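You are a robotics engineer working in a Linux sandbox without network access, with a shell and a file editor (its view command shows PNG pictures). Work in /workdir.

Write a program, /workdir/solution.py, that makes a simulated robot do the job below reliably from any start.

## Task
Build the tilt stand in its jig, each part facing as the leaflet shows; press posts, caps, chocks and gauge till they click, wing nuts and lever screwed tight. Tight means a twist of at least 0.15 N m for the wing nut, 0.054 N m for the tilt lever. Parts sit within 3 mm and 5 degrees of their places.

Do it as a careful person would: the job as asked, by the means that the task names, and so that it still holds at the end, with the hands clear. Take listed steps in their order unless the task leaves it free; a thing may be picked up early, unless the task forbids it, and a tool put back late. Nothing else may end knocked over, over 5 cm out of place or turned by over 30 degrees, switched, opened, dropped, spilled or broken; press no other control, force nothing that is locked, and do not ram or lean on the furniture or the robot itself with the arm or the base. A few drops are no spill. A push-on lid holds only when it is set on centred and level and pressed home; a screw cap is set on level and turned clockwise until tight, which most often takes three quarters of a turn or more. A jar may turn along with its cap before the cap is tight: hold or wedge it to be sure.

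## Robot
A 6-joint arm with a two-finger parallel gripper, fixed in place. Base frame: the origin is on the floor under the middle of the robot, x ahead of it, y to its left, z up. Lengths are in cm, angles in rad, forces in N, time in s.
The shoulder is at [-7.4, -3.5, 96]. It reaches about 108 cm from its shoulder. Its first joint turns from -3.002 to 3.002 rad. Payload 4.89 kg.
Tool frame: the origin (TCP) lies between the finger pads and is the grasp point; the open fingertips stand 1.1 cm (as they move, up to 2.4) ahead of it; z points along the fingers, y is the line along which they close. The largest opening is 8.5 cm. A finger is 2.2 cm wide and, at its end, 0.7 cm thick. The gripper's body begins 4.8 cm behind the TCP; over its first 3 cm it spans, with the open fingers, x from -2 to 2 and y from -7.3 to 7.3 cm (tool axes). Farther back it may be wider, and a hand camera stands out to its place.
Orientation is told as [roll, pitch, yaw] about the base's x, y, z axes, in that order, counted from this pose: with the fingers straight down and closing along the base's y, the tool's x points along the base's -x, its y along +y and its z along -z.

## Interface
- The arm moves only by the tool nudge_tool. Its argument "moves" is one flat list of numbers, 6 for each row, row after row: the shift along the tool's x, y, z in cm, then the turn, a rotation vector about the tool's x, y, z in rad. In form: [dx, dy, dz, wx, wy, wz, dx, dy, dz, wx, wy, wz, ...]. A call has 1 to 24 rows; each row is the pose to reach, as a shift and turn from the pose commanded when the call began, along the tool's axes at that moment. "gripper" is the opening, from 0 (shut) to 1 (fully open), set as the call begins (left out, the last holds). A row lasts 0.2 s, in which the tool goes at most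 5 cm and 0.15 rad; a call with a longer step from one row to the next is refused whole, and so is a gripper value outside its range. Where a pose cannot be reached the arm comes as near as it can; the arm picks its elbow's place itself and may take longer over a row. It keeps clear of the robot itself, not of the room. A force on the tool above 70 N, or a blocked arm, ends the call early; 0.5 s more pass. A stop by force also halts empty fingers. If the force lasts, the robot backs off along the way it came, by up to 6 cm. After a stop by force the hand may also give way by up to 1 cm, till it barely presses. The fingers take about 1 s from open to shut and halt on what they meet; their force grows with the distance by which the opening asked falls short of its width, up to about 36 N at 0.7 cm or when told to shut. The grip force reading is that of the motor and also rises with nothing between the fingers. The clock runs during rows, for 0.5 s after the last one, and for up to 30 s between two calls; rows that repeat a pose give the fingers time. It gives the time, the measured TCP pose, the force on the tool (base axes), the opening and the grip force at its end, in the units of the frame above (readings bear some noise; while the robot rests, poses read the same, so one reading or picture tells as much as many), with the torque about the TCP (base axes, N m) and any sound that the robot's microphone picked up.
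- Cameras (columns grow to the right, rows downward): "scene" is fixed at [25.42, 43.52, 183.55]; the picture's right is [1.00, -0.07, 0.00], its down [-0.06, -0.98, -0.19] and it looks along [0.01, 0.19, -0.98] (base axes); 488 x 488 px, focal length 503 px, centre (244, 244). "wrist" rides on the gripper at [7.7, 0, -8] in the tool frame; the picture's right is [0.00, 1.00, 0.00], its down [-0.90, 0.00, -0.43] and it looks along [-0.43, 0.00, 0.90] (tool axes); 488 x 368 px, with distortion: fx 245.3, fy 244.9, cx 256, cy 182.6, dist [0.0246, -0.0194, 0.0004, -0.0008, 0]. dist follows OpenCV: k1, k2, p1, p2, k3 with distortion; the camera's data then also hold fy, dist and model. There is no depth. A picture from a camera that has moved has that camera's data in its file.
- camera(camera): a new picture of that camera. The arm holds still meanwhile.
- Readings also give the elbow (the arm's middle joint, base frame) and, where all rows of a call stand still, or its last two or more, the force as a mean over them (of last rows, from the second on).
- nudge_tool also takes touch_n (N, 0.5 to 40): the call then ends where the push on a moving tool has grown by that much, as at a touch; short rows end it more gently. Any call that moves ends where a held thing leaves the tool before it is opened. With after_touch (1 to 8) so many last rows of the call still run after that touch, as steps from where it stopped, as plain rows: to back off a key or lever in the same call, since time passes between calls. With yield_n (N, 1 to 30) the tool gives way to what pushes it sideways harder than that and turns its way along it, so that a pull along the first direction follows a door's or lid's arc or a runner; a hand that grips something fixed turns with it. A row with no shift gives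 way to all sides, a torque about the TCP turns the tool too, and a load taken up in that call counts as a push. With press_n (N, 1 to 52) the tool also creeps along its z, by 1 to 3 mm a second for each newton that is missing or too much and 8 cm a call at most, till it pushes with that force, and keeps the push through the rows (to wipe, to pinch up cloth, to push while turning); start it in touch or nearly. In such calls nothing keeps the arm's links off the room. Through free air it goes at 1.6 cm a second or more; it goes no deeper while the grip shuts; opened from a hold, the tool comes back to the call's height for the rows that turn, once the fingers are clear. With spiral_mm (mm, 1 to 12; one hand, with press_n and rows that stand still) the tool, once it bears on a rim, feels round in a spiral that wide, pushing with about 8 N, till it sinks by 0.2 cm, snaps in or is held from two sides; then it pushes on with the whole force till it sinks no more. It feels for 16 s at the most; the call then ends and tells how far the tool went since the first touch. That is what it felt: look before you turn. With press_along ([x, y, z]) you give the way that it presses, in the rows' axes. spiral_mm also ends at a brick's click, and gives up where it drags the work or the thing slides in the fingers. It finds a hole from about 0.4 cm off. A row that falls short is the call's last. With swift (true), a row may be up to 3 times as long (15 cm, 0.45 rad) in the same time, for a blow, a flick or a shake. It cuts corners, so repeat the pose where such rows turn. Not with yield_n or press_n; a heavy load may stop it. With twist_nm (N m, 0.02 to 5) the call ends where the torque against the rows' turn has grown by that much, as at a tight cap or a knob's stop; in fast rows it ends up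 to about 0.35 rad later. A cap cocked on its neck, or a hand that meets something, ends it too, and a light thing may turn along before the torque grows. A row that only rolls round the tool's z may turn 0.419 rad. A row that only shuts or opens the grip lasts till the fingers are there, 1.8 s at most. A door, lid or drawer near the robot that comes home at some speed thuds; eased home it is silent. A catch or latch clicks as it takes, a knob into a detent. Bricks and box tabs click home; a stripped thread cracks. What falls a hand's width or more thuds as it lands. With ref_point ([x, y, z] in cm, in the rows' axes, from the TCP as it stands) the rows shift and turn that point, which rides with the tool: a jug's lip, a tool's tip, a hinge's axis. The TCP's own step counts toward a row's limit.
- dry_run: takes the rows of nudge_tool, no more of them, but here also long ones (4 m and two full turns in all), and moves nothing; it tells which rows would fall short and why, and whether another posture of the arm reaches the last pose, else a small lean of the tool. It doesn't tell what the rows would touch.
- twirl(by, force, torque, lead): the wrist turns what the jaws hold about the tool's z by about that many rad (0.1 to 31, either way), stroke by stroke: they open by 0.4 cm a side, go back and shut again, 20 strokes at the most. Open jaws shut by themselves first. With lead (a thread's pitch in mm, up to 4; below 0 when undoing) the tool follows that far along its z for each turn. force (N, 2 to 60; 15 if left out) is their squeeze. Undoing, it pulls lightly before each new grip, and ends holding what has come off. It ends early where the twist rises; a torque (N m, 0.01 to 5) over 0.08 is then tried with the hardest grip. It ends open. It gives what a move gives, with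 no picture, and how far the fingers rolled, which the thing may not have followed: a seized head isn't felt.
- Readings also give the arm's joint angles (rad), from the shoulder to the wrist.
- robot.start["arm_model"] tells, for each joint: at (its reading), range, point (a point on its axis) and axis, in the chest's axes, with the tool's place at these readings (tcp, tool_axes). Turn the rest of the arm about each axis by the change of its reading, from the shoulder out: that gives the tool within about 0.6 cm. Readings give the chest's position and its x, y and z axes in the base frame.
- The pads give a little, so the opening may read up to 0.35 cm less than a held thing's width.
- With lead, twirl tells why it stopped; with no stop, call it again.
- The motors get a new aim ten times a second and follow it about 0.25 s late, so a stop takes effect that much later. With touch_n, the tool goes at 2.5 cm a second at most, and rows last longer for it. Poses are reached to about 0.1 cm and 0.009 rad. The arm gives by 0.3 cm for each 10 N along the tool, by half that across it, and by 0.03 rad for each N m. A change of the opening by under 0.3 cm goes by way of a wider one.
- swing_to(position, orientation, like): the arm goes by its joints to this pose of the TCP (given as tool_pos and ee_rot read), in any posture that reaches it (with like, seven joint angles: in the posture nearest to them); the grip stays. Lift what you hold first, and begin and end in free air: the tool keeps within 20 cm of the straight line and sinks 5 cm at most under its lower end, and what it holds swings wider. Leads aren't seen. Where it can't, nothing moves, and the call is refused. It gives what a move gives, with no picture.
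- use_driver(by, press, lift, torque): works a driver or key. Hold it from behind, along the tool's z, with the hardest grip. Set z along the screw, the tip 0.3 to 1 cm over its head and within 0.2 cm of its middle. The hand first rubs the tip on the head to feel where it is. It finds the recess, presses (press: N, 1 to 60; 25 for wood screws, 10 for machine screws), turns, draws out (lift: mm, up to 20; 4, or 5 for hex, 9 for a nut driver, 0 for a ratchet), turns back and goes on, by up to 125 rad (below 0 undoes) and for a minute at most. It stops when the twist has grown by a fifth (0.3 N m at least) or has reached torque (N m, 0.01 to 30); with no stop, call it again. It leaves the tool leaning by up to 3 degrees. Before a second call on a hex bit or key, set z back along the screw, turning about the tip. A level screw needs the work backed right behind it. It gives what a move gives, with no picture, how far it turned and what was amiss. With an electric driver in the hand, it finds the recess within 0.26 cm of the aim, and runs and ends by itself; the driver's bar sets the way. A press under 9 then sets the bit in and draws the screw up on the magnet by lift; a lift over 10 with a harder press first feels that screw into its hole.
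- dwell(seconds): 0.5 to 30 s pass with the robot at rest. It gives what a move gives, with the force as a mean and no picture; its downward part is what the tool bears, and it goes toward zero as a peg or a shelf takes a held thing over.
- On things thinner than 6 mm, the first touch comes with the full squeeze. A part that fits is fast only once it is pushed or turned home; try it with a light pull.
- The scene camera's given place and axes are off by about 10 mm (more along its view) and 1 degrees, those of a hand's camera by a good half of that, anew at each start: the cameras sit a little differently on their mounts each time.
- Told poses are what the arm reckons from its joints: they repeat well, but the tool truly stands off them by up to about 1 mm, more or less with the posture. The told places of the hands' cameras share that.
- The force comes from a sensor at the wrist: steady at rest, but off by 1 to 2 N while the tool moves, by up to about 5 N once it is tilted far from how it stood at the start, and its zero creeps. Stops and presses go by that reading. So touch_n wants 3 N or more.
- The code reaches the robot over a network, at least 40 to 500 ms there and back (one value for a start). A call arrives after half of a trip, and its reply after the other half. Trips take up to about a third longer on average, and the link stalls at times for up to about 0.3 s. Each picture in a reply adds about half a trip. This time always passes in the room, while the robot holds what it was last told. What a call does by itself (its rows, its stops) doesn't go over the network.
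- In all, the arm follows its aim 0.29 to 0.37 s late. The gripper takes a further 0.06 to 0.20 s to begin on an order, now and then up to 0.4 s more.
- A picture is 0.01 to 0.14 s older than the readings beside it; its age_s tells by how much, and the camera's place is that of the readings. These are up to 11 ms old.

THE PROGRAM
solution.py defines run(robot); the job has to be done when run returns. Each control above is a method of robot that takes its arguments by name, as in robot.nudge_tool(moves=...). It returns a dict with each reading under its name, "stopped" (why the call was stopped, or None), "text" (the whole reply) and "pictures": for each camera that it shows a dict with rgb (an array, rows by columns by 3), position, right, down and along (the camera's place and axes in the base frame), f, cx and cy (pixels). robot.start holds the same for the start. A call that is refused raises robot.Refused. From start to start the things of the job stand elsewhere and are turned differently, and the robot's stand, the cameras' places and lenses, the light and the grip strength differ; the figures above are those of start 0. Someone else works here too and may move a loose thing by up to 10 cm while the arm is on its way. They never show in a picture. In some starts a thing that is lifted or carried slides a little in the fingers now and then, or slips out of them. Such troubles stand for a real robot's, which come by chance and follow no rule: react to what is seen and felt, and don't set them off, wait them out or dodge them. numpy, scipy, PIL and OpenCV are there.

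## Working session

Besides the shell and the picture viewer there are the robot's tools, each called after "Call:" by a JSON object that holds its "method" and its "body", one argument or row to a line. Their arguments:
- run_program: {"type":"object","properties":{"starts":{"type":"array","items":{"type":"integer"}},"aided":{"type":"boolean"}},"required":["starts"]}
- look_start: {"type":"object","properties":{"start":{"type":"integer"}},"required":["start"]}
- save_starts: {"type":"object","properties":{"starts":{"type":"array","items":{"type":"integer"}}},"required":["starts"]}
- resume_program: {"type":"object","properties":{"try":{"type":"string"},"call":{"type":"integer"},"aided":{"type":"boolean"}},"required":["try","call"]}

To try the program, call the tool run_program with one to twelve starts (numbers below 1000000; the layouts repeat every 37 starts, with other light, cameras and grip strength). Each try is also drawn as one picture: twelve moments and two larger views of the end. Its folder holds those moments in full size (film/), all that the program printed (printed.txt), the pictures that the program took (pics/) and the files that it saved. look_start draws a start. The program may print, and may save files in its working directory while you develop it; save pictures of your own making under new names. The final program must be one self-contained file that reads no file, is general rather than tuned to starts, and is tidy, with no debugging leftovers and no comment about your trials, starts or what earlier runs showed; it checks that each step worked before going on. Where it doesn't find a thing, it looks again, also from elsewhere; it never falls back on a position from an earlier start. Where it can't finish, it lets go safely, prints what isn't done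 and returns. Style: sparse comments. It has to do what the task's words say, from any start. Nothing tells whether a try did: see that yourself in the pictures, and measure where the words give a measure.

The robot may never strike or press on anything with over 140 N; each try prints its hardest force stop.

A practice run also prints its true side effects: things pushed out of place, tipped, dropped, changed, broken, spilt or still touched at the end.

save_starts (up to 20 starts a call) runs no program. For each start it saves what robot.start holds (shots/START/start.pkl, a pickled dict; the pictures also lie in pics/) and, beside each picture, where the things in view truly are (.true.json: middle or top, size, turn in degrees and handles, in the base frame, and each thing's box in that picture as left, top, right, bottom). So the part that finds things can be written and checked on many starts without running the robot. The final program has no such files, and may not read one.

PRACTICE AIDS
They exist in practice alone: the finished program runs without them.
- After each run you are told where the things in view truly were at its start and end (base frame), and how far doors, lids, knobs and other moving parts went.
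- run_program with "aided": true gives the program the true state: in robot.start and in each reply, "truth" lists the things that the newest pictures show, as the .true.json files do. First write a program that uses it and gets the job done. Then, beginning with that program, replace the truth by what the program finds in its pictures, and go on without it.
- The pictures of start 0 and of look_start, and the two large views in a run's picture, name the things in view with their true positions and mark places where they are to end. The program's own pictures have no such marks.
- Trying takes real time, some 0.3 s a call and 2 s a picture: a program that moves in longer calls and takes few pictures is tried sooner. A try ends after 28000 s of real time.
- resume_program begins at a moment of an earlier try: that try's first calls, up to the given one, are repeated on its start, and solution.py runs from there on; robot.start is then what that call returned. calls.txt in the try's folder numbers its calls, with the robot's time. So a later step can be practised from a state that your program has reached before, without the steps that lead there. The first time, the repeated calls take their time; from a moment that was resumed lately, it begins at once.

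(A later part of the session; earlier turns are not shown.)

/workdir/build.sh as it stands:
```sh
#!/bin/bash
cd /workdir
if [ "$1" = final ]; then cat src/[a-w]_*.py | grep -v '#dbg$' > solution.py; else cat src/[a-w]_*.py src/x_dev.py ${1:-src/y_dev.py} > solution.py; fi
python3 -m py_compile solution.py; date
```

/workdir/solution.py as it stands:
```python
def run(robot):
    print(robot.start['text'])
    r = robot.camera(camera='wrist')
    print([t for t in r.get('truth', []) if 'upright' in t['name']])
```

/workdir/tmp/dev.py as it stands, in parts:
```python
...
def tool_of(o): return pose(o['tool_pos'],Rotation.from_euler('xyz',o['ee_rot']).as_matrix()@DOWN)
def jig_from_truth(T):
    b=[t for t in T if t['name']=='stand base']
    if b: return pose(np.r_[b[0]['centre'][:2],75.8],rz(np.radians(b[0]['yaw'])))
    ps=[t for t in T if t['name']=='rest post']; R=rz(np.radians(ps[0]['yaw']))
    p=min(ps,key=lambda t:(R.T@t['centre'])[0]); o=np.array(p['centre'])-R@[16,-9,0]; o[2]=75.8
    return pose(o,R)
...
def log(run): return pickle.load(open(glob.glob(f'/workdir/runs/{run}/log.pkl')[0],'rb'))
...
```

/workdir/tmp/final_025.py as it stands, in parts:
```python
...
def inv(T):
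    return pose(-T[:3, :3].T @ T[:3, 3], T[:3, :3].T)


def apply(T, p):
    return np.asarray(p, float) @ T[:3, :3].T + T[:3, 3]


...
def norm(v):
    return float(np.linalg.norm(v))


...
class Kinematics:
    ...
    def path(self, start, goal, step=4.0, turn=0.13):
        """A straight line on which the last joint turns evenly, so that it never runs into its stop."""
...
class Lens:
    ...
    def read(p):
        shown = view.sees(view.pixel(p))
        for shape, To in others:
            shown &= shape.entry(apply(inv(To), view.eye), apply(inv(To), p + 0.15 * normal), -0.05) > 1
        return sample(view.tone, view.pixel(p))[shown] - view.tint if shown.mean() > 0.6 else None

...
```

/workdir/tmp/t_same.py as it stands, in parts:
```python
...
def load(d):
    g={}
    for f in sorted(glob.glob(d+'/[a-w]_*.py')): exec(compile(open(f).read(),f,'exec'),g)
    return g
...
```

View /workdir/tmp/v.png

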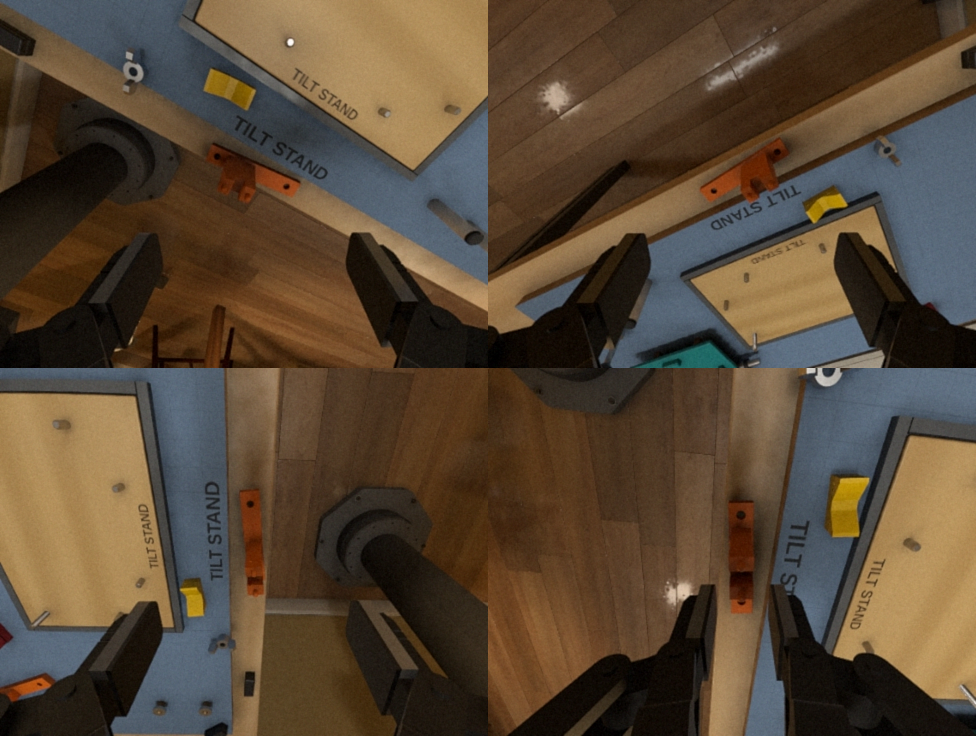

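```bash
cd /workdir && ./build.sh final && cmp solution.py tmp/final_025.py && cat > tmp/t_drop.py <<'E'
exec(open('/workdir/tmp/dev.py').read())
for d in sorted(glob.glob('/workdir/runs/0[12]*_start*')):
    if not os.path.exists(d+'/notes.txt') or not os.path.exists(d+'/log.pkl'): continue
    N=open(d+'/notes.txt').read().splitlines()
    if any('INJECT' in l for l in N): continue
    lost=[l.split() for l in N if ' LOST ' in l]
    if not lost: continue
    L=pickle.load(open(d+'/log.pkl','rb'))
    if not L[0][1].get('truth'): continue
    try: J=jig_from_truth(L[0][1]['truth'])
    except Exception: continue
    for w in lost:
        n,kind=int(w[0]),w[3]
        stop=[o for t,o in L[1:] if n-3<=o['_n']<=n and 'left the tool' in o['text']]
        if not stop: print(d[-13:],n,kind,'no stop text'); continue
        T=inv(J)@tool_of(stop[0]); heard=[l for o in [o for t,o in L[1:] if n-3<=o['_n']<=n] for l in o['text'].splitlines() if l.startswith('heard')]
        before=[apply(inv(J),x['centre']) for t,o in L if o.get('_n',0)<n-8 for x in o.get('truth',[]) if x['name'].endswith(kind)]
        after=[(apply(inv(J),x['centre']),x.get('tilt')) for t,o in L[1:] if n<o['_n']<n+40 and t.startswith('cam') for x in o.get('truth',[]) if x['name'].endswith(kind)]
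        new=[a for a in after if min([norm(a[0]-b) for b in before]+[9])>0.5]
        print(d[-13:],n,kind,'hand',T[:3,3].round(1),'->',*( (new[0][0].round(1),new[0][1],'far',round(norm((new[0][0]-T[:3,3])[:2]),1)) if new else ('?',)),heard)
E
python3 tmp/t_drop.py
```

```text
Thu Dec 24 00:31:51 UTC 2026
s/014_start14 160 platform hand [19.9  3.3 13.5] -> [21.2  8.1  2.2] 0 far 5.0 []
s/014_start18 158 platform hand [19.7  2.9 14.5] -> [21.4  7.6  2.2] 0 far 5.0 []
s/014_start23 443 lever hand [-0.7  0.7 18. ] -> ? ['heard: pop, pop, thud']
s/014_start30 157 nut hand [-15.5   3.6  10.7] -> [-18.1   3.    0.9] 0 far 2.7 []
ns/014_start4 239 nut hand [-8.6  4.8  8.1] -> [-8.8  3.9  3.8] 4 far 0.9 []
ns/015_start0 241 nut hand [-12.5 -15.6   1.9] -> [-12.1 -15.1  -1.1] 90 far 0.7 []
s/015_start15 76 upright hand [-41.7  -3.6   3.8] -> [-23.9   4.    4.6] 2 far 19.4 []
s/015_start16 393 platform hand [26.9 -2.  14.2] -> [25.8  3.   2. ] 12 far 5.2 []
s/015_start20 437 chock hand [-13.1   0.2  12.3] -> [-18.8   1.8   0.8] 0 far 6.0 ['heard: thud']
s/017_start12 146 nut no stop text
ns/017_start2 139 nut hand [-18.   -7.4   3.1] -> ? []
s/018_start37 53 upright hand [-11.3  -4.2   9.3] -> [-15.9  -8.7   3.1] 0 far 6.5 []
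s/018_start47 50 upright hand [-13.5  -0.4  10.8] -> [-14.2  -1.2   3.6] 6 far 1.1 []
ns/018_start9 313 platform hand [10.5  9.7 14.4] -> [13.9 14.8  1.9] 12 far 6.2 []
s/019_start18 323 platform hand [10.1  9.1 14.4] -> [14.1 15.5  1.8] 12 far 7.5 []
ns/019_start3 179 washer no stop text
ns/019_start3 181 washer hand [-13.3  -2.   11.5] -> [-13.9   0.5   0.1] 0 far 2.6 []
ns/019_start3 340 nut hand [9.1 5.4 6.8] -> ? []
ns/019_start5 478 gauge hand [-14.2  10.9  14.8] -> [ 0.1 -7.3 10.1] 0 far 23.1 []
ns/019_start6 342 platform hand [18.6 13.9 14.5] -> [21.1  9.5  2.2] 0 far 5.0 []
s/021_start30 310 post hand [-4.6 -5.2  8.5] -> [ 6.  -7.1  3.6] 0 far 10.7 []
s/021_start30 399 platform hand [18.  14.4 14.6] -> [21.1 10.2  2.2] 0 far 5.2 []
s/021_start36 280 post hand [-4.6 -5.2  8.8] -> [ 6.6 -7.3  3.6] 0 far 11.3 []
s/021_start40 431 chock hand [-4.5 -0.5 14.7] -> [ 3.6 17.7  0.8] 90 far 19.9 ['heard: thud']
```

Call:
{"method": "run_program", "body": {
  "starts": [1012,1013,1014,1015,1016,1017,1018,1019,1020,1021,1022,1023],
  "aided": false
}}

```text
start 1012: the program ran to its end; ended at 1186 s after 621 calls; force stops 0; side effects: none; picture: runs/028_start1012/film.png
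truly, at the start (base frame, cm): bearing upright middle [14.5, 54.2, 78.9], turned 20.0 degrees; thick washer middle [8.2, 51.5, 76.8], turned 0.0 degrees; bearing upright middle [-6.0, 49.7, 77.1], turned 120.0 degrees; thick washer middle [8.2, 57.7, 76.8], turned 0.0 degrees; tilt platform middle [55.3, 70.4, 78.0], turned 0.0 degrees; wing nut middle [13.6, 45.8, 74.9], turned -66.0 degrees; rest post middle [50.0, 52.5, 78.5], turned 0.0 degrees; wing nut middle [2.3, 61.9, 76.7], turned 44.0 degrees; rest post middle [55.0, 52.5, 78.5], turned 0.0 degrees; bearing cap middle [22.0, 75.2, 76.5], turned -23.0 degrees; wheel chock middle [-3.6, 65.9, 74.8], turned 176.0 degrees; bearing cap middle [14.2, 62.8, 76.5], turned 165.0 degrees; wheel chock middle [38.7, 74.3, 76.6], turned 82.0 degrees; angle gauge middle [10.7, 73.5, 77.3], turned -149.0 degrees; tilt lever middle [48.9, 60.8, 79.2], turned 75.0 degrees; stand base middle [34.0, 61.5, 77.3], turned 0.0 degrees
truly, at the end (base frame, cm): bearing upright middle [25.3, 63.1, 79.8], turned 0.0 degrees; thick washer middle [42.8, 66.8, 77.6], turned 52.0 degrees; bearing upright middle [42.9, 63.1, 79.8], turned 0.0 degrees; thick washer middle [25.3, 66.8, 77.6], turned 21.0 degrees; tilt platform middle [34.8, 60.0, 82.5], turned 0.0 degrees; wing nut middle [25.2, 66.8, 78.7], turned 10.0 degrees; wing nut middle [42.8, 66.7, 78.7], turned -6.0 degrees; bearing cap middle [42.9, 61.5, 83.0], turned 180.0 degrees; wheel chock middle [39.3, 59.6, 83.5], turned -180.0 degrees; bearing cap middle [25.2, 61.5, 83.0], turned 180.0 degrees; wheel chock middle [28.7, 59.6, 83.5], turned 180.0 degrees; angle gauge middle [34.0, 54.4, 84.1], turned 0.0 degrees; tilt lever middle [44.7, 61.6, 85.8], turned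 -110.0 degrees; stand base middle [34.0, 61.6, 77.3], turned 0.0 degrees; blue project board middle [34.0, 64.0, 75.8], turned 0.0 degrees; tilt stand leaflet middle [32.9, 93.4, 87.3], turned -6.0 degrees
The tilt stand is built.
Clicks: 7. Twists: left wing nut 0.44 N m, right wing nut 0.44 N m, lever 0.34 N m

start 1013: the program ran to its end; ended at 1034 s after 579 calls; force stops 0; side effects: none; picture: runs/028_start1013/film.png
truly, at the start (base frame, cm): bearing upright middle [14.2, 88.1, 78.9], turned 6.0 degrees; thick washer middle [13.2, 61.5, 76.8], turned 0.0 degrees; bearing upright middle [6.3, 75.1, 78.9], turned 77.0 degrees; thick washer middle [13.2, 67.7, 76.8], turned 0.0 degrees; tilt platform middle [60.3, 80.4, 78.0], turned 0.0 degrees; wing nut middle [2.5, 81.1, 74.9], turned 26.0 degrees; rest post middle [55.0, 62.5, 78.5], turned 0.0 degrees; wing nut middle [30.4, 56.4, 74.9], turned -10.0 degrees; rest post middle [60.0, 62.5, 78.5], turned 0.0 degrees; bearing cap middle [26.6, 56.7, 75.7], turned -177.0 degrees; wheel chock middle [24.6, 78.2, 76.6], turned 106.0 degrees; bearing cap middle [15.8, 80.6, 76.5], turned -112.0 degrees; wheel chock middle [30.6, 84.5, 76.6], turned 20.0 degrees; angle gauge middle [0.5, 60.6, 75.5], turned 64.0 degrees; tilt lever middle [45.4, 86.2, 79.2], turned -88.0 degrees
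truly, at the end (base frame, cm): bearing upright middle [30.3, 73.1, 79.8], turned -1.0 degrees; bearing upright middle [47.9, 73.1, 79.8], turned -1.0 degrees; thick washer middle [30.2, 76.8, 77.6], turned 10.0 degrees; tilt platform middle [39.9, 69.9, 82.5], turned 0.0 degrees; wing nut middle [47.9, 76.7, 78.7], turned -1.0 degrees; wing nut middle [30.3, 76.7, 78.7], turned 9.0 degrees; bearing cap middle [47.9, 71.5, 83.0], turned -1.0 degrees; wheel chock middle [44.4, 69.5, 83.5], turned 0.0 degrees; bearing cap middle [30.3, 71.5, 83.0], turned 0.0 degrees; wheel chock middle [33.8, 69.5, 83.5], turned 180.0 degrees; angle gauge middle [39.1, 64.3, 84.1], turned -1.0 degrees; tilt lever middle [49.8, 71.4, 85.8], turned 149.0 degrees; stand base middle [39.1, 71.5, 77.3], turned 0.0 degrees; blue project board middle [39.0, 74.0, 75.8], turned 0.0 degrees; tilt stand leaflet middle [40.6, 104.9, 87.3], turned 7.0 degrees
The tilt stand is built.
Clicks: 7. Twists: left wing nut 0.51 N m, right wing nut 0.46 N m, lever 0.35 N m

start 1014: the program ran to its end; ended at 1025 s after 618 calls; force stops 0; side effects: none; picture: runs/028_start1014/film.png
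truly, at the start (base frame, cm): bearing upright middle [44.7, 60.1, 74.8], turned 127.0 degrees; thick washer middle [49.3, 44.8, 76.8], turned -45.0 degrees; bearing upright middle [60.2, 32.6, 78.9], turned 46.0 degrees; thick washer middle [53.7, 49.1, 76.8], turned -45.0 degrees; tilt platform middle [96.0, 24.8, 78.0], turned -45.0 degrees; wing nut middle [40.0, 51.1, 74.7], turned -134.0 degrees; rest post middle [79.5, 15.9, 78.5], turned -45.0 degrees; wing nut middle [64.8, 65.7, 76.7], turned 84.0 degrees; rest post middle [83.1, 12.4, 78.5], turned -45.0 degrees; bearing cap middle [62.0, 59.9, 76.5], turned 82.0 degrees; wheel chock middle [91.0, 39.7, 76.6], turned -131.0 degrees; bearing cap middle [72.8, 66.9, 74.7], turned -17.0 degrees; wheel chock middle [67.1, 49.6, 76.6], turned 161.0 degrees; angle gauge middle [81.9, 46.1, 77.3], turned 86.0 degrees; tilt lever middle [93.3, 7.8, 79.2], turned 141.0 degrees
truly, at the end (base frame, cm): bearing upright middle [81.9, 28.5, 79.8], turned -45.0 degrees; thick washer middle [84.5, 31.0, 77.6], turned 127.0 degrees; bearing upright middle [69.5, 40.9, 79.8], turned -45.0 degrees; thick washer middle [72.0, 43.5, 77.6], turned -66.0 degrees; tilt platform middle [73.9, 31.9, 82.5], turned -45.0 degrees; wing nut middle [84.4, 31.0, 78.7], turned 142.0 degrees; wing nut middle [72.0, 43.5, 78.7], turned -27.0 degrees; bearing cap middle [68.3, 39.8, 83.0], turned 135.0 degrees; wheel chock middle [76.8, 28.4, 83.5], turned 135.0 degrees; bearing cap middle [80.7, 27.4, 83.0], turned -45.0 degrees; wheel chock middle [69.4, 36.0, 83.5], turned -45.0 degrees; angle gauge middle [69.4, 28.5, 84.1], turned -46.0 degrees; tilt lever middle [82.0, 26.0, 85.8], turned -28.0 degrees; stand base middle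 [74.5, 33.6, 77.3], turned -45.0 degrees; blue project board middle [76.4, 35.4, 75.8], turned -45.0 degrees; tilt stand leaflet middle [97.5, 56.1, 87.3], turned -41.0 degrees
The tilt stand is built.
Clicks: 7. Twists: left wing nut 0.41 N m, right wing nut 0.43 N m, lever 0.15 N m

start 1015: the program ran to its end; ended at 730 s after 430 calls; force stops 0; side effects: none; picture: runs/028_start1015/film.png
truly, at the start (base frame, cm): bearing upright middle [36.4, 43.2, 78.0], turned 38.0 degrees; thick washer middle [45.7, 34.2, 76.8], turned -45.0 degrees; bearing upright middle [53.3, 45.5, 78.9], turned -139.0 degrees; thick washer middle [50.1, 38.5, 76.8], turned -45.0 degrees; tilt platform middle [92.5, 7.7, 77.8], turned 141.0 degrees; wing nut middle [74.0, 35.6, 76.7], turned 126.0 degrees; rest post middle [76.0, 5.3, 78.5], turned -45.0 degrees; wing nut middle [54.4, 57.1, 74.9], turned 86.0 degrees; rest post middle [79.5, 1.8, 78.5], turned -45.0 degrees; bearing cap middle [77.4, 38.4, 76.5], turned 72.0 degrees; wheel chock middle [62.9, 12.6, 76.6], turned -50.0 degrees; bearing cap middle [60.0, 39.2, 76.5], turned -121.0 degrees; wheel chock middle [58.8, 51.0, 76.6], turned -147.0 degrees; angle gauge middle [50.9, 24.7, 77.3], turned 177.0 degrees; tilt lever middle [85.1, 25.6, 79.2], turned -10.0 degrees
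truly, at the end (base frame, cm): bearing upright middle [78.4, 17.9, 79.8], turned -45.0 degrees; thick washer middle [81.0, 20.4, 77.6], turned 164.0 degrees; bearing upright middle [66.0, 30.4, 79.8], turned -45.0 degrees; tilt platform middle [92.5, 7.6, 77.8], turned 141.0 degrees; wing nut middle [68.6, 32.9, 78.7], turned 145.0 degrees; rest post middle [64.2, 22.5, 79.4], turned -60.0 degrees; wing nut middle [81.0, 20.4, 78.7], turned -45.0 degrees; rest post middle [83.3, 8.9, 76.5], turned 172.0 degrees; bearing cap middle [77.4, 38.4, 76.5], turned 72.0 degrees; wheel chock middle [62.9, 12.6, 76.6], turned -50.0 degrees; bearing cap middle [60.0, 39.2, 76.5], turned -121.0 degrees; wheel chock middle [58.8, 51.0, 76.6], turned -147.0 degrees; angle gauge middle [50.9, 24.7, 77.3], turned 177.0 degrees; tilt lever middle [85.1, 25.6, 79.2], turned -10.0 degrees; stand base middle [71.1, 23.0, 77.3], turned -45.0 degrees; blue project board middle [72.8, 24.7, 75.8], turned -45.0 degrees
Stopped: no hold on a post. Not done: right post, platform, left cap, right cap, left chock, right chock, gauge, lever

start 1016: the program ran to its end; ended at 929 s after 536 calls; force stops 0; side effects: none; picture: runs/028_start1016/film.png
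truly, at the start (base frame, cm): bearing upright middle [54.4, 59.2, 78.9], turned -23.0 degrees; thick washer middle [42.2, 44.8, 76.8], turned -45.0 degrees; bearing upright middle [45.5, 65.1, 77.1], turned 105.0 degrees; thick washer middle [46.6, 49.1, 76.8], turned -45.0 degrees; tilt platform middle [89.7, 22.8, 78.0], turned -38.0 degrees; wing nut middle [53.1, 33.0, 76.7], turned -125.0 degrees; rest post middle [72.5, 15.9, 78.5], turned -45.0 degrees; wing nut middle [60.7, 23.3, 76.7], turned -9.0 degrees; rest post middle [76.0, 12.4, 78.5], turned -45.0 degrees; bearing cap middle [38.0, 57.5, 74.7], turned 66.0 degrees; wheel chock middle [54.4, 67.9, 76.6], turned -79.0 degrees; bearing cap middle [71.2, 49.3, 76.5], turned 150.0 degrees; wheel chock middle [55.4, 45.5, 76.6], turned 4.0 degrees; angle gauge middle [46.9, 35.7, 77.3], turned -58.0 degrees; tilt lever middle [75.2, 21.8, 79.2], turned 2.0 degrees; stand base middle [67.5, 33.6, 77.3], turned -45.0 degrees
truly, at the end (base frame, cm): bearing upright middle [62.5, 40.9, 79.8], turned -45.0 degrees; thick washer middle [77.4, 31.0, 77.6], turned -76.0 degrees; bearing upright middle [74.9, 28.5, 79.8], turned -45.0 degrees; thick washer middle [65.0, 43.5, 77.6], turned -77.0 degrees; tilt platform middle [66.9, 31.9, 82.5], turned -45.0 degrees; wing nut middle [65.0, 43.5, 78.7], turned 150.0 degrees; wing nut middle [77.4, 31.0, 78.7], turned -41.0 degrees; bearing cap middle [73.8, 27.3, 83.0], turned -45.0 degrees; wheel chock middle [69.8, 28.4, 83.5], turned 135.0 degrees; bearing cap middle [61.3, 39.8, 83.0], turned -45.0 degrees; wheel chock middle [62.4, 36.0, 83.5], turned -46.0 degrees; angle gauge middle [62.4, 28.6, 84.1], turned -45.0 degrees; tilt lever middle [75.0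, 26.0, 85.8], turned 80.0 degrees; stand base middle [67.5, 33.6, 77.3], turned -45.0 degrees; blue project board middle [69.3, 35.3, 75.8], turned -45.0 degrees; tilt stand leaflet middle [90.6, 55.1, 87.3], turned -47.0 degrees
The tilt stand is built.
Clicks: 7. Twists: left wing nut 0.47 N m, right wing nut 0.43 N m, lever 0.56 N m

start 1017: the program ran to its end; ended at 1057 s after 571 calls; force stops 0; side effects: none; picture: runs/028_start1017/film.png
truly, at the start (base frame, cm): bearing upright middle [0.9, 71.1, 78.9], turned 74.0 degrees; thick washer middle [8.2, 61.5, 76.8], turned 0.0 degrees; bearing upright middle [45.8, 58.1, 78.9], turned -91.0 degrees; thick washer middle [8.2, 67.7, 76.8], turned 0.0 degrees; tilt platform middle [55.3, 80.4, 78.0], turned 0.0 degrees; wing nut middle [-5.7, 63.2, 74.9], turned 106.0 degrees; rest post middle [50.0, 62.5, 78.5], turned 0.0 degrees; wing nut middle [0.6, 82.3, 76.7], turned 35.0 degrees; rest post middle [55.0, 62.5, 78.5], turned 0.0 degrees; bearing cap middle [14.5, 86.7, 76.5], turned 167.0 degrees; wheel chock middle [47.0, 69.6, 76.6], turned -7.0 degrees; bearing cap middle [22.2, 86.2, 76.5], turned -4.0 degrees; wheel chock middle [14.8, 72.7, 76.6], turned 79.0 degrees; angle gauge middle [30.5, 87.5, 77.3], turned 160.0 degrees; tilt lever middle [71.5, 64.4, 75.0], turned -98.0 degrees
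truly, at the end (base frame, cm): bearing upright middle [25.2, 73.1, 79.8], turned 0.0 degrees; thick washer middle [42.8, 76.7, 77.6], turned 29.0 degrees; bearing upright middle [42.8, 73.1, 79.8], turned 0.0 degrees; thick washer middle [25.2, 76.7, 77.6], turned 53.0 degrees; tilt platform middle [34.7, 69.9, 82.5], turned 0.0 degrees; wing nut middle [42.8, 76.7, 78.7], turned 177.0 degrees; wing nut middle [25.2, 76.7, 78.7], turned 14.0 degrees; bearing cap middle [42.8, 71.5, 83.0], turned 0.0 degrees; wheel chock middle [39.2, 69.5, 83.5], turned 179.0 degrees; bearing cap middle [25.2, 71.5, 83.0], turned 179.0 degrees; wheel chock middle [28.6, 69.5, 83.5], turned -1.0 degrees; angle gauge middle [33.9, 64.3, 84.1], turned -1.0 degrees; tilt lever middle [44.6, 71.4, 85.8], turned -158.0 degrees; stand base middle [34.0, 71.5, 77.3], turned 0.0 degrees; blue project board middle [34.0, 74.0, 75.8], turned 0.0 degrees; tilt stand leaflet middle [36.4, 103.9, 87.3], turned 2.0 degrees
The tilt stand is built.
Clicks: 7. Twists: left wing nut 0.50 N m, right wing nut 0.48 N m, lever 0.22 N m

start 1018: the program ran to its end; ended at 949 s after 589 calls; force stops 0; side effects: none; picture: runs/028_start1018/film.png
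truly, at the start (base frame, cm): bearing upright middle [56.9, 73.7, 78.9], turned 96.0 degrees; thick washer middle [42.2, 51.8, 76.8], turned -45.0 degrees; bearing upright middle [59.1, 60.5, 78.9], turned -114.0 degrees; thick washer middle [46.6, 56.2, 76.8], turned -45.0 degrees; tilt platform middle [88.9, 31.9, 78.0], turned -45.0 degrees; wing nut middle [50.3, 42.8, 76.7], turned 119.0 degrees; rest post middle [72.5, 23.0, 78.5], turned -45.0 degrees; wing nut middle [39.2, 47.0, 74.9], turned 149.0 degrees; rest post middle [76.0, 19.4, 78.5], turned -45.0 degrees; bearing cap middle [64.8, 71.3, 75.7], turned 135.0 degrees; wheel chock middle [37.6, 63.9, 74.8], turned -12.0 degrees; bearing cap middle [57.6, 52.0, 76.5], turned 39.0 degrees; wheel chock middle [46.5, 67.1, 76.6], turned -56.0 degrees; angle gauge middle [66.8, 57.3, 77.3], turned -116.0 degrees; tilt lever middle [81.7, 6.2, 77.4], turned -70.0 degrees
truly, at the end (base frame, cm): bearing upright middle [74.8, 35.5, 79.8], turned -45.0 degrees; thick washer middle [77.4, 38.1, 77.6], turned -15.0 degrees; bearing upright middle [62.4, 48.0, 79.8], turned -45.0 degrees; thick washer middle [65.0, 50.5, 77.6], turned -78.0 degrees; tilt platform middle [66.9, 38.9, 82.5], turned -45.0 degrees; wing nut middle [65.0, 50.5, 78.7], turned -26.0 degrees; wing nut middle [77.4, 38.1, 78.7], turned 145.0 degrees; bearing cap middle [73.7, 34.4, 83.0], turned -45.0 degrees; wheel chock middle [69.8, 35.4, 83.5], turned 135.0 degrees; bearing cap middle [61.3, 46.9, 83.0], turned 135.0 degrees; wheel chock middle [62.4, 43.0, 83.5], turned -46.0 degrees; angle gauge middle [62.4, 35.6, 84.1], turned -46.0 degrees; tilt lever middle [75.0, 33.0, 85.8], turned 27.0 degrees; stand base middle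 [67.5, 40.6, 77.3], turned -45.0 degrees; blue project board middle [69.3, 42.4, 75.8], turned -45.0 degrees; tilt stand leaflet middle [94.4, 56.8, 87.3], turned -48.0 degrees
The tilt stand is built.
Clicks: 7. Twists: left wing nut 0.47 N m, right wing nut 0.44 N m, lever 0.26 N m

start 1019: the program ran to its end; ended at 1221 s after 637 calls; force stops 0; side effects: none; picture: runs/028_start1019/film.png
truly, at the start (base frame, cm): bearing upright middle [63.7, 37.5, 78.9], turned -45.0 degrees; thick washer middle [52.8, 41.2, 76.8], turned -45.0 degrees; bearing upright middle [65.8, 48.5, 78.9], turned -76.0 degrees; thick washer middle [57.2, 45.6, 76.8], turned -45.0 degrees; tilt platform middle [99.5, 21.3, 78.0], turned -45.0 degrees; wing nut middle [65.9, 63.5, 76.7], turned 119.0 degrees; rest post middle [83.1, 12.4, 78.5], turned -45.0 degrees; wing nut middle [56.9, 62.4, 74.9], turned 120.0 degrees; rest post middle [86.6, 8.8, 78.5], turned -45.0 degrees; bearing cap middle [44.8, 52.0, 74.7], turned -95.0 degrees; wheel chock middle [71.8, 53.0, 76.6], turned -102.0 degrees; bearing cap middle [72.7, 63.4, 75.7], turned -74.0 degrees; wheel chock middle [71.0, 44.0, 76.6], turned -128.0 degrees; angle gauge middle [58.5, 52.9, 77.3], turned -99.0 degrees; tilt lever middle [101.3, 2.9, 77.4], turned 90.0 degrees
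truly, at the end (base frame, cm): bearing upright middle [85.6, 25.0, 79.8], turned -45.0 degrees; thick washer middle [88.1, 27.6, 77.6], turned 51.0 degrees; bearing upright middle [73.1, 37.5, 79.8], turned -45.0 degrees; thick washer middle [75.6, 40.0, 77.6], turned -36.0 degrees; tilt platform middle [77.7, 28.4, 82.5], turned -45.0 degrees; wing nut middle [88.1, 27.5, 78.7], turned -43.0 degrees; wing nut middle [75.6, 40.0, 78.7], turned -32.0 degrees; bearing cap middle [72.0, 36.3, 83.0], turned -45.0 degrees; wheel chock middle [80.6, 24.9, 83.5], turned 135.0 degrees; bearing cap middle [84.4, 23.9, 83.0], turned 135.0 degrees; wheel chock middle [73.1, 32.4, 83.5], turned -45.0 degrees; angle gauge middle [73.2, 25.0, 84.1], turned -45.0 degrees; tilt lever middle [85.8, 22.5, 85.8], turned -18.0 degrees; stand base middle [78.2, 30.1, 77.3], turned -45.0 degrees; blue project board middle [79.9, 31.8, 75.8], turned -45.0 degrees; tilt stand leaflet middle [103.3, 50.8, 87.3], turned -46.0 degrees
The tilt stand is built.
Clicks: 7. Twists: left wing nut 0.45 N m, right wing nut 0.42 N m, lever 0.31 N m

start 1020: the program ran to its end; ended at 1036 s after 592 calls; force stops 0; side effects: none; picture: runs/028_start1020/film.png
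truly, at the start (base frame, cm): bearing upright middle [42.3, 52.0, 77.1], turned 15.0 degrees; thick washer middle [52.8, 41.2, 76.8], turned -45.0 degrees; bearing upright middle [64.5, 21.0, 77.1], turned -133.0 degrees; thick washer middle [57.2, 45.6, 76.8], turned -45.0 degrees; tilt platform middle [99.5, 21.3, 78.0], turned -45.0 degrees; wing nut middle [52.8, 34.6, 74.9], turned 152.0 degrees; rest post middle [83.1, 12.4, 78.5], turned -45.0 degrees; wing nut middle [69.9, 41.6, 76.7], turned -74.0 degrees; rest post middle [86.6, 8.8, 78.5], turned -45.0 degrees; bearing cap middle [51.9, 59.1, 74.7], turned -53.0 degrees; wheel chock middle [63.4, 59.4, 76.6], turned -137.0 degrees; bearing cap middle [83.3, 49.1, 76.5], turned 53.0 degrees; wheel chock middle [62.0, 44.3, 76.6], turned -173.0 degrees; angle gauge middle [87.7, 43.4, 77.3], turned 17.0 degrees; tilt lever middle [98.2, 0.6, 77.4], turned 84.0 degrees; stand base middle [78.1, 30.1, 77.3], turned -45.0 degrees
truly, at the end (base frame, cm): bearing upright middle [85.5, 25.0, 79.8], turned -45.0 degrees; thick washer middle [88.1, 27.5, 77.6], turned -75.0 degrees; bearing upright middle [73.1, 37.4, 79.8], turned -45.0 degrees; thick washer middle [75.6, 39.9, 77.6], turned -70.0 degrees; tilt platform middle [77.6, 28.3, 82.5], turned -45.0 degrees; wing nut middle [88.0, 27.5, 78.7], turned 135.0 degrees; wing nut middle [75.6, 40.0, 78.7], turned 144.0 degrees; bearing cap middle [84.4, 23.8, 83.0], turned 135.0 degrees; wheel chock middle [80.5, 24.8, 83.5], turned -45.0 degrees; bearing cap middle [71.9, 36.3, 83.0], turned 135.0 degrees; wheel chock middle [73.0, 32.4, 83.5], turned -45.0 degrees; angle gauge middle [73.1, 25.0, 84.1], turned -45.0 degrees; tilt lever middle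 [85.7, 22.4, 85.8], turned 84.0 degrees; stand base middle [78.1, 30.1, 77.3], turned -45.0 degrees; blue project board middle [79.9, 31.8, 75.8], turned -45.0 degrees; tilt stand leaflet middle [97.9, 58.0, 87.3], turned -55.0 degrees
The tilt stand is built.
Clicks: 7. Twists: left wing nut 0.46 N m, right wing nut 0.42 N m, lever 0.40 N m

start 1021: the program ran to its end; ended at 925 s after 530 calls; force stops 0; side effects: none; picture: runs/028_start1021/film.png
truly, at the start (base frame, cm): bearing upright middle [35.7, 41.8, 78.9], turned 18.0 degrees; bearing upright middle [49.6, 37.5, 78.9], turned -45.0 degrees; thick washer middle [46.6, 42.1, 76.8], turned -45.0 degrees; tilt platform middle [88.9, 17.7, 78.0], turned -45.0 degrees; wing nut middle [69.4, 46.3, 76.7], turned 127.0 degrees; rest post middle [72.5, 8.8, 78.5], turned -45.0 degrees; wing nut middle [51.5, 26.0, 76.7], turned -128.0 degrees; rest post middle [76.0, 5.3, 78.5], turned -45.0 degrees; bearing cap middle [64.0, 13.1, 76.5], turned -162.0 degrees; wheel chock middle [69.2, 39.7, 76.6], turned 134.0 degrees; bearing cap middle [54.4, 58.8, 76.5], turned -77.0 degrees; wheel chock middle [46.7, 51.3, 76.6], turned 78.0 degrees; angle gauge middle [60.7, 56.3, 77.3], turned -4.0 degrees; tilt lever middle [83.4, 6.3, 79.2], turned -114.0 degrees; stand base middle [67.5, 26.5, 77.3], turned -45.0 degrees; blue project board middle [69.3, 28.3, 75.8], turned -45.0 degrees
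truly, at the end (base frame, cm): bearing upright middle [74.9, 21.5, 79.8], turned -45.0 degrees; thick washer middle [77.4, 24.0, 77.6], turned 128.0 degrees; bearing upright middle [62.4, 33.9, 79.8], turned -45.0 degrees; thick washer middle [64.9, 36.5, 77.6], turned 37.0 degrees; tilt platform middle [66.9, 24.9, 82.5], turned -45.0 degrees; wing nut middle [64.9, 36.4, 78.7], turned 146.0 degrees; wing nut middle [77.4, 24.0, 78.7], turned 137.0 degrees; bearing cap middle [61.2, 32.8, 83.0], turned 135.0 degrees; wheel chock middle [62.3, 29.0, 83.5], turned -45.0 degrees; bearing cap middle [73.7, 20.3, 83.0], turned 135.0 degrees; wheel chock middle [69.8, 21.4, 83.5], turned -45.0 degrees; angle gauge middle [62.3, 21.5, 84.1], turned -46.0 degrees; tilt lever middle [75.0, 19.0, 85.8], turned 53.0 degrees; stand base middle [67.5, 26.5, 77.3], turned -45.0 degrees; blue project board middle [69.3, 28.3, 75.8], turned -45.0 degrees; tilt stand leaflet middle [94.3, 45.5, 87.3], turned -40.0 degrees
The tilt stand is built.
Clicks: 7. Twists: left wing nut 0.45 N m, right wing nut 0.41 N m, lever 0.17 N m

start 1022: the program ran to its end; ended at 920 s after 535 calls; force stops 0; side effects: none; picture: runs/028_start1022/film.png
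truly, at the start (base frame, cm): bearing upright middle [42.8, 53.0, 78.9], turned -130.0 degrees; thick washer middle [8.2, 56.5, 76.8], turned 0.0 degrees; bearing upright middle [8.0, 70.8, 78.9], turned 12.0 degrees; thick washer middle [8.2, 62.7, 76.8], turned 0.0 degrees; tilt platform middle [55.3, 75.4, 78.0], turned 0.0 degrees; wing nut middle [19.5, 60.6, 76.7], turned -118.0 degrees; rest post middle [50.0, 57.5, 78.5], turned 0.0 degrees; wing nut middle [7.9, 86.7, 74.9], turned -111.0 degrees; rest post middle [55.0, 57.5, 78.5], turned 0.0 degrees; bearing cap middle [18.9, 79.7, 76.5], turned -33.0 degrees; wheel chock middle [24.6, 84.0, 76.6], turned 102.0 degrees; bearing cap middle [12.9, 62.6, 76.5], turned 108.0 degrees; wheel chock middle [31.8, 78.5, 76.6], turned -152.0 degrees; angle gauge middle [-5.1, 67.9, 75.9], turned -141.0 degrees; tilt lever middle [71.7, 58.6, 77.4], turned 77.0 degrees; stand base middle [34.0, 66.5, 77.3], turned 0.0 degrees
truly, at the end (base frame, cm): bearing upright middle [42.8, 68.1, 79.8], turned 0.0 degrees; thick washer middle [42.8, 71.7, 77.6], turned -53.0 degrees; bearing upright middle [25.2, 68.1, 79.8], turned 0.0 degrees; thick washer middle [25.2, 71.7, 77.6], turned -143.0 degrees; tilt platform middle [34.8, 64.9, 82.5], turned 0.0 degrees; wing nut middle [25.2, 71.7, 78.7], turned 8.0 degrees; wing nut middle [42.8, 71.6, 78.7], turned 6.0 degrees; bearing cap middle [25.2, 66.5, 83.0], turned -1.0 degrees; wheel chock middle [39.3, 64.5, 83.5], turned 180.0 degrees; bearing cap middle [42.8, 66.5, 83.0], turned 0.0 degrees; wheel chock middle [28.7, 64.5, 83.5], turned -180.0 degrees; angle gauge middle [34.0, 59.3, 84.1], turned 0.0 degrees; tilt lever middle [44.7, 66.4, 85.8], turned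 -20.0 degrees; stand base middle [34.0, 66.5, 77.3], turned 0.0 degrees; blue project board middle [34.0, 69.0, 75.8], turned 0.0 degrees; tilt stand leaflet middle [45.0, 96.5, 87.3], turned 0.0 degrees
The tilt stand is built.
Clicks: 7. Twists: left wing nut 0.46 N m, right wing nut 0.40 N m, lever 0.17 N m

start 1023: the program ran to its end; ended at 927 s after 514 calls; force stops 0; side effects: none; picture: runs/028_start1023/film.png
truly, at the start (base frame, cm): bearing upright middle [24.2, 45.7, 78.9], turned -19.0 degrees; thick washer middle [13.2, 46.5, 76.8], turned 0.0 degrees; bearing upright middle [9.9, 73.1, 78.9], turned -120.0 degrees; thick washer middle [13.2, 52.7, 76.8], turned 0.0 degrees; tilt platform middle [60.3, 65.4, 78.0], turned 0.0 degrees; wing nut middle [30.0, 41.3, 74.9], turned -91.0 degrees; rest post middle [55.0, 47.5, 78.5], turned 0.0 degrees; wing nut middle [2.9, 47.1, 74.9], turned 85.0 degrees; rest post middle [60.0, 47.5, 78.5], turned 0.0 degrees; bearing cap middle [38.2, 70.4, 76.5], turned -115.0 degrees; wheel chock middle [5.7, 51.9, 76.6], turned -94.0 degrees; bearing cap middle [22.8, 58.6, 76.5], turned -139.0 degrees; wheel chock middle [8.9, 45.2, 76.6], turned -94.0 degrees; angle gauge middle [-0.6, 58.3, 75.5], turned 67.0 degrees; tilt lever middle [61.5, 43.8, 79.2], turned 95.0 degrees; stand base middle [39.0, 56.5, 77.3], turned 0.0 degrees
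truly, at the end (base frame, cm): bearing upright middle [30.2, 58.1, 79.8], turned 0.0 degrees; thick washer middle [47.9, 61.7, 77.6], turned -5.0 degrees; bearing upright middle [47.8, 58.1, 79.8], turned 0.0 degrees; thick washer middle [30.2, 61.8, 77.6], turned -10.0 degrees; tilt platform middle [39.8, 54.9, 82.5], turned 0.0 degrees; wing nut middle [30.2, 61.7, 78.7], turned -177.0 degrees; wing nut middle [47.8, 61.7, 78.7], turned 173.0 degrees; bearing cap middle [47.8, 56.5, 83.0], turned 0.0 degrees; wheel chock middle [44.3, 54.5, 83.5], turned -180.0 degrees; bearing cap middle [30.2, 56.5, 83.0], turned 0.0 degrees; wheel chock middle [33.7, 54.6, 83.5], turned 180.0 degrees; angle gauge middle [39.0, 49.3, 84.1], turned -1.0 degrees; tilt lever middle [49.7, 56.5, 85.8], turned 51.0 degrees; stand base middle [39.0, 56.5, 77.3], turned 0.0 degrees; blue project board middle [39.0, 59.0, 75.8], turned 0.0 degrees; tilt stand leaflet middle [51.7, 88.2, 87.3], turned -2.0 degrees
The tilt stand is built.
Clicks: 7. Twists: left wing nut 0.44 N m, right wing nut 0.46 N m, lever 0.36 N m
```

```bash
cd /workdir; ls; cmp solution.py tmp/final_025.py && echo same; wc -l solution.py src/*.py; ls runs/028_start1015; cat runs/028_start1015/printed.txt; wc -l runs/028_start1015/calls.txt
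```

```text
__pycache__
build.sh
pics
runs
shots
solution.py
src
src_old
start0
tmp
same
  2127 solution.py
   210 src/a_geom.py
   115 src/b_parts.py
   143 src/c_view.py
   149 src/d_arm.py
    77 src/e_jig.py
   307 src/f_fit.py
   198 src/g_bench.py
   319 src/h_plan.py
   155 src/i_eyes.py
   161 src/j_hands.py
   326 src/k_job.py
    48 src/x_dev.py
    19 src/y_data.py
     5 src/y_dev.py
    33 src/y_exp.py
    24 src/y_inj.py
    10 src/y_res.py
  4426 total
calls.txt
film
film.png
pics
printed.txt
solution.py
Stopped: no hold on a post. Not done: right post, platform, left cap, right cap, left chock, right chock, gauge, lever
430 runs/028_start1015/calls.txt
```

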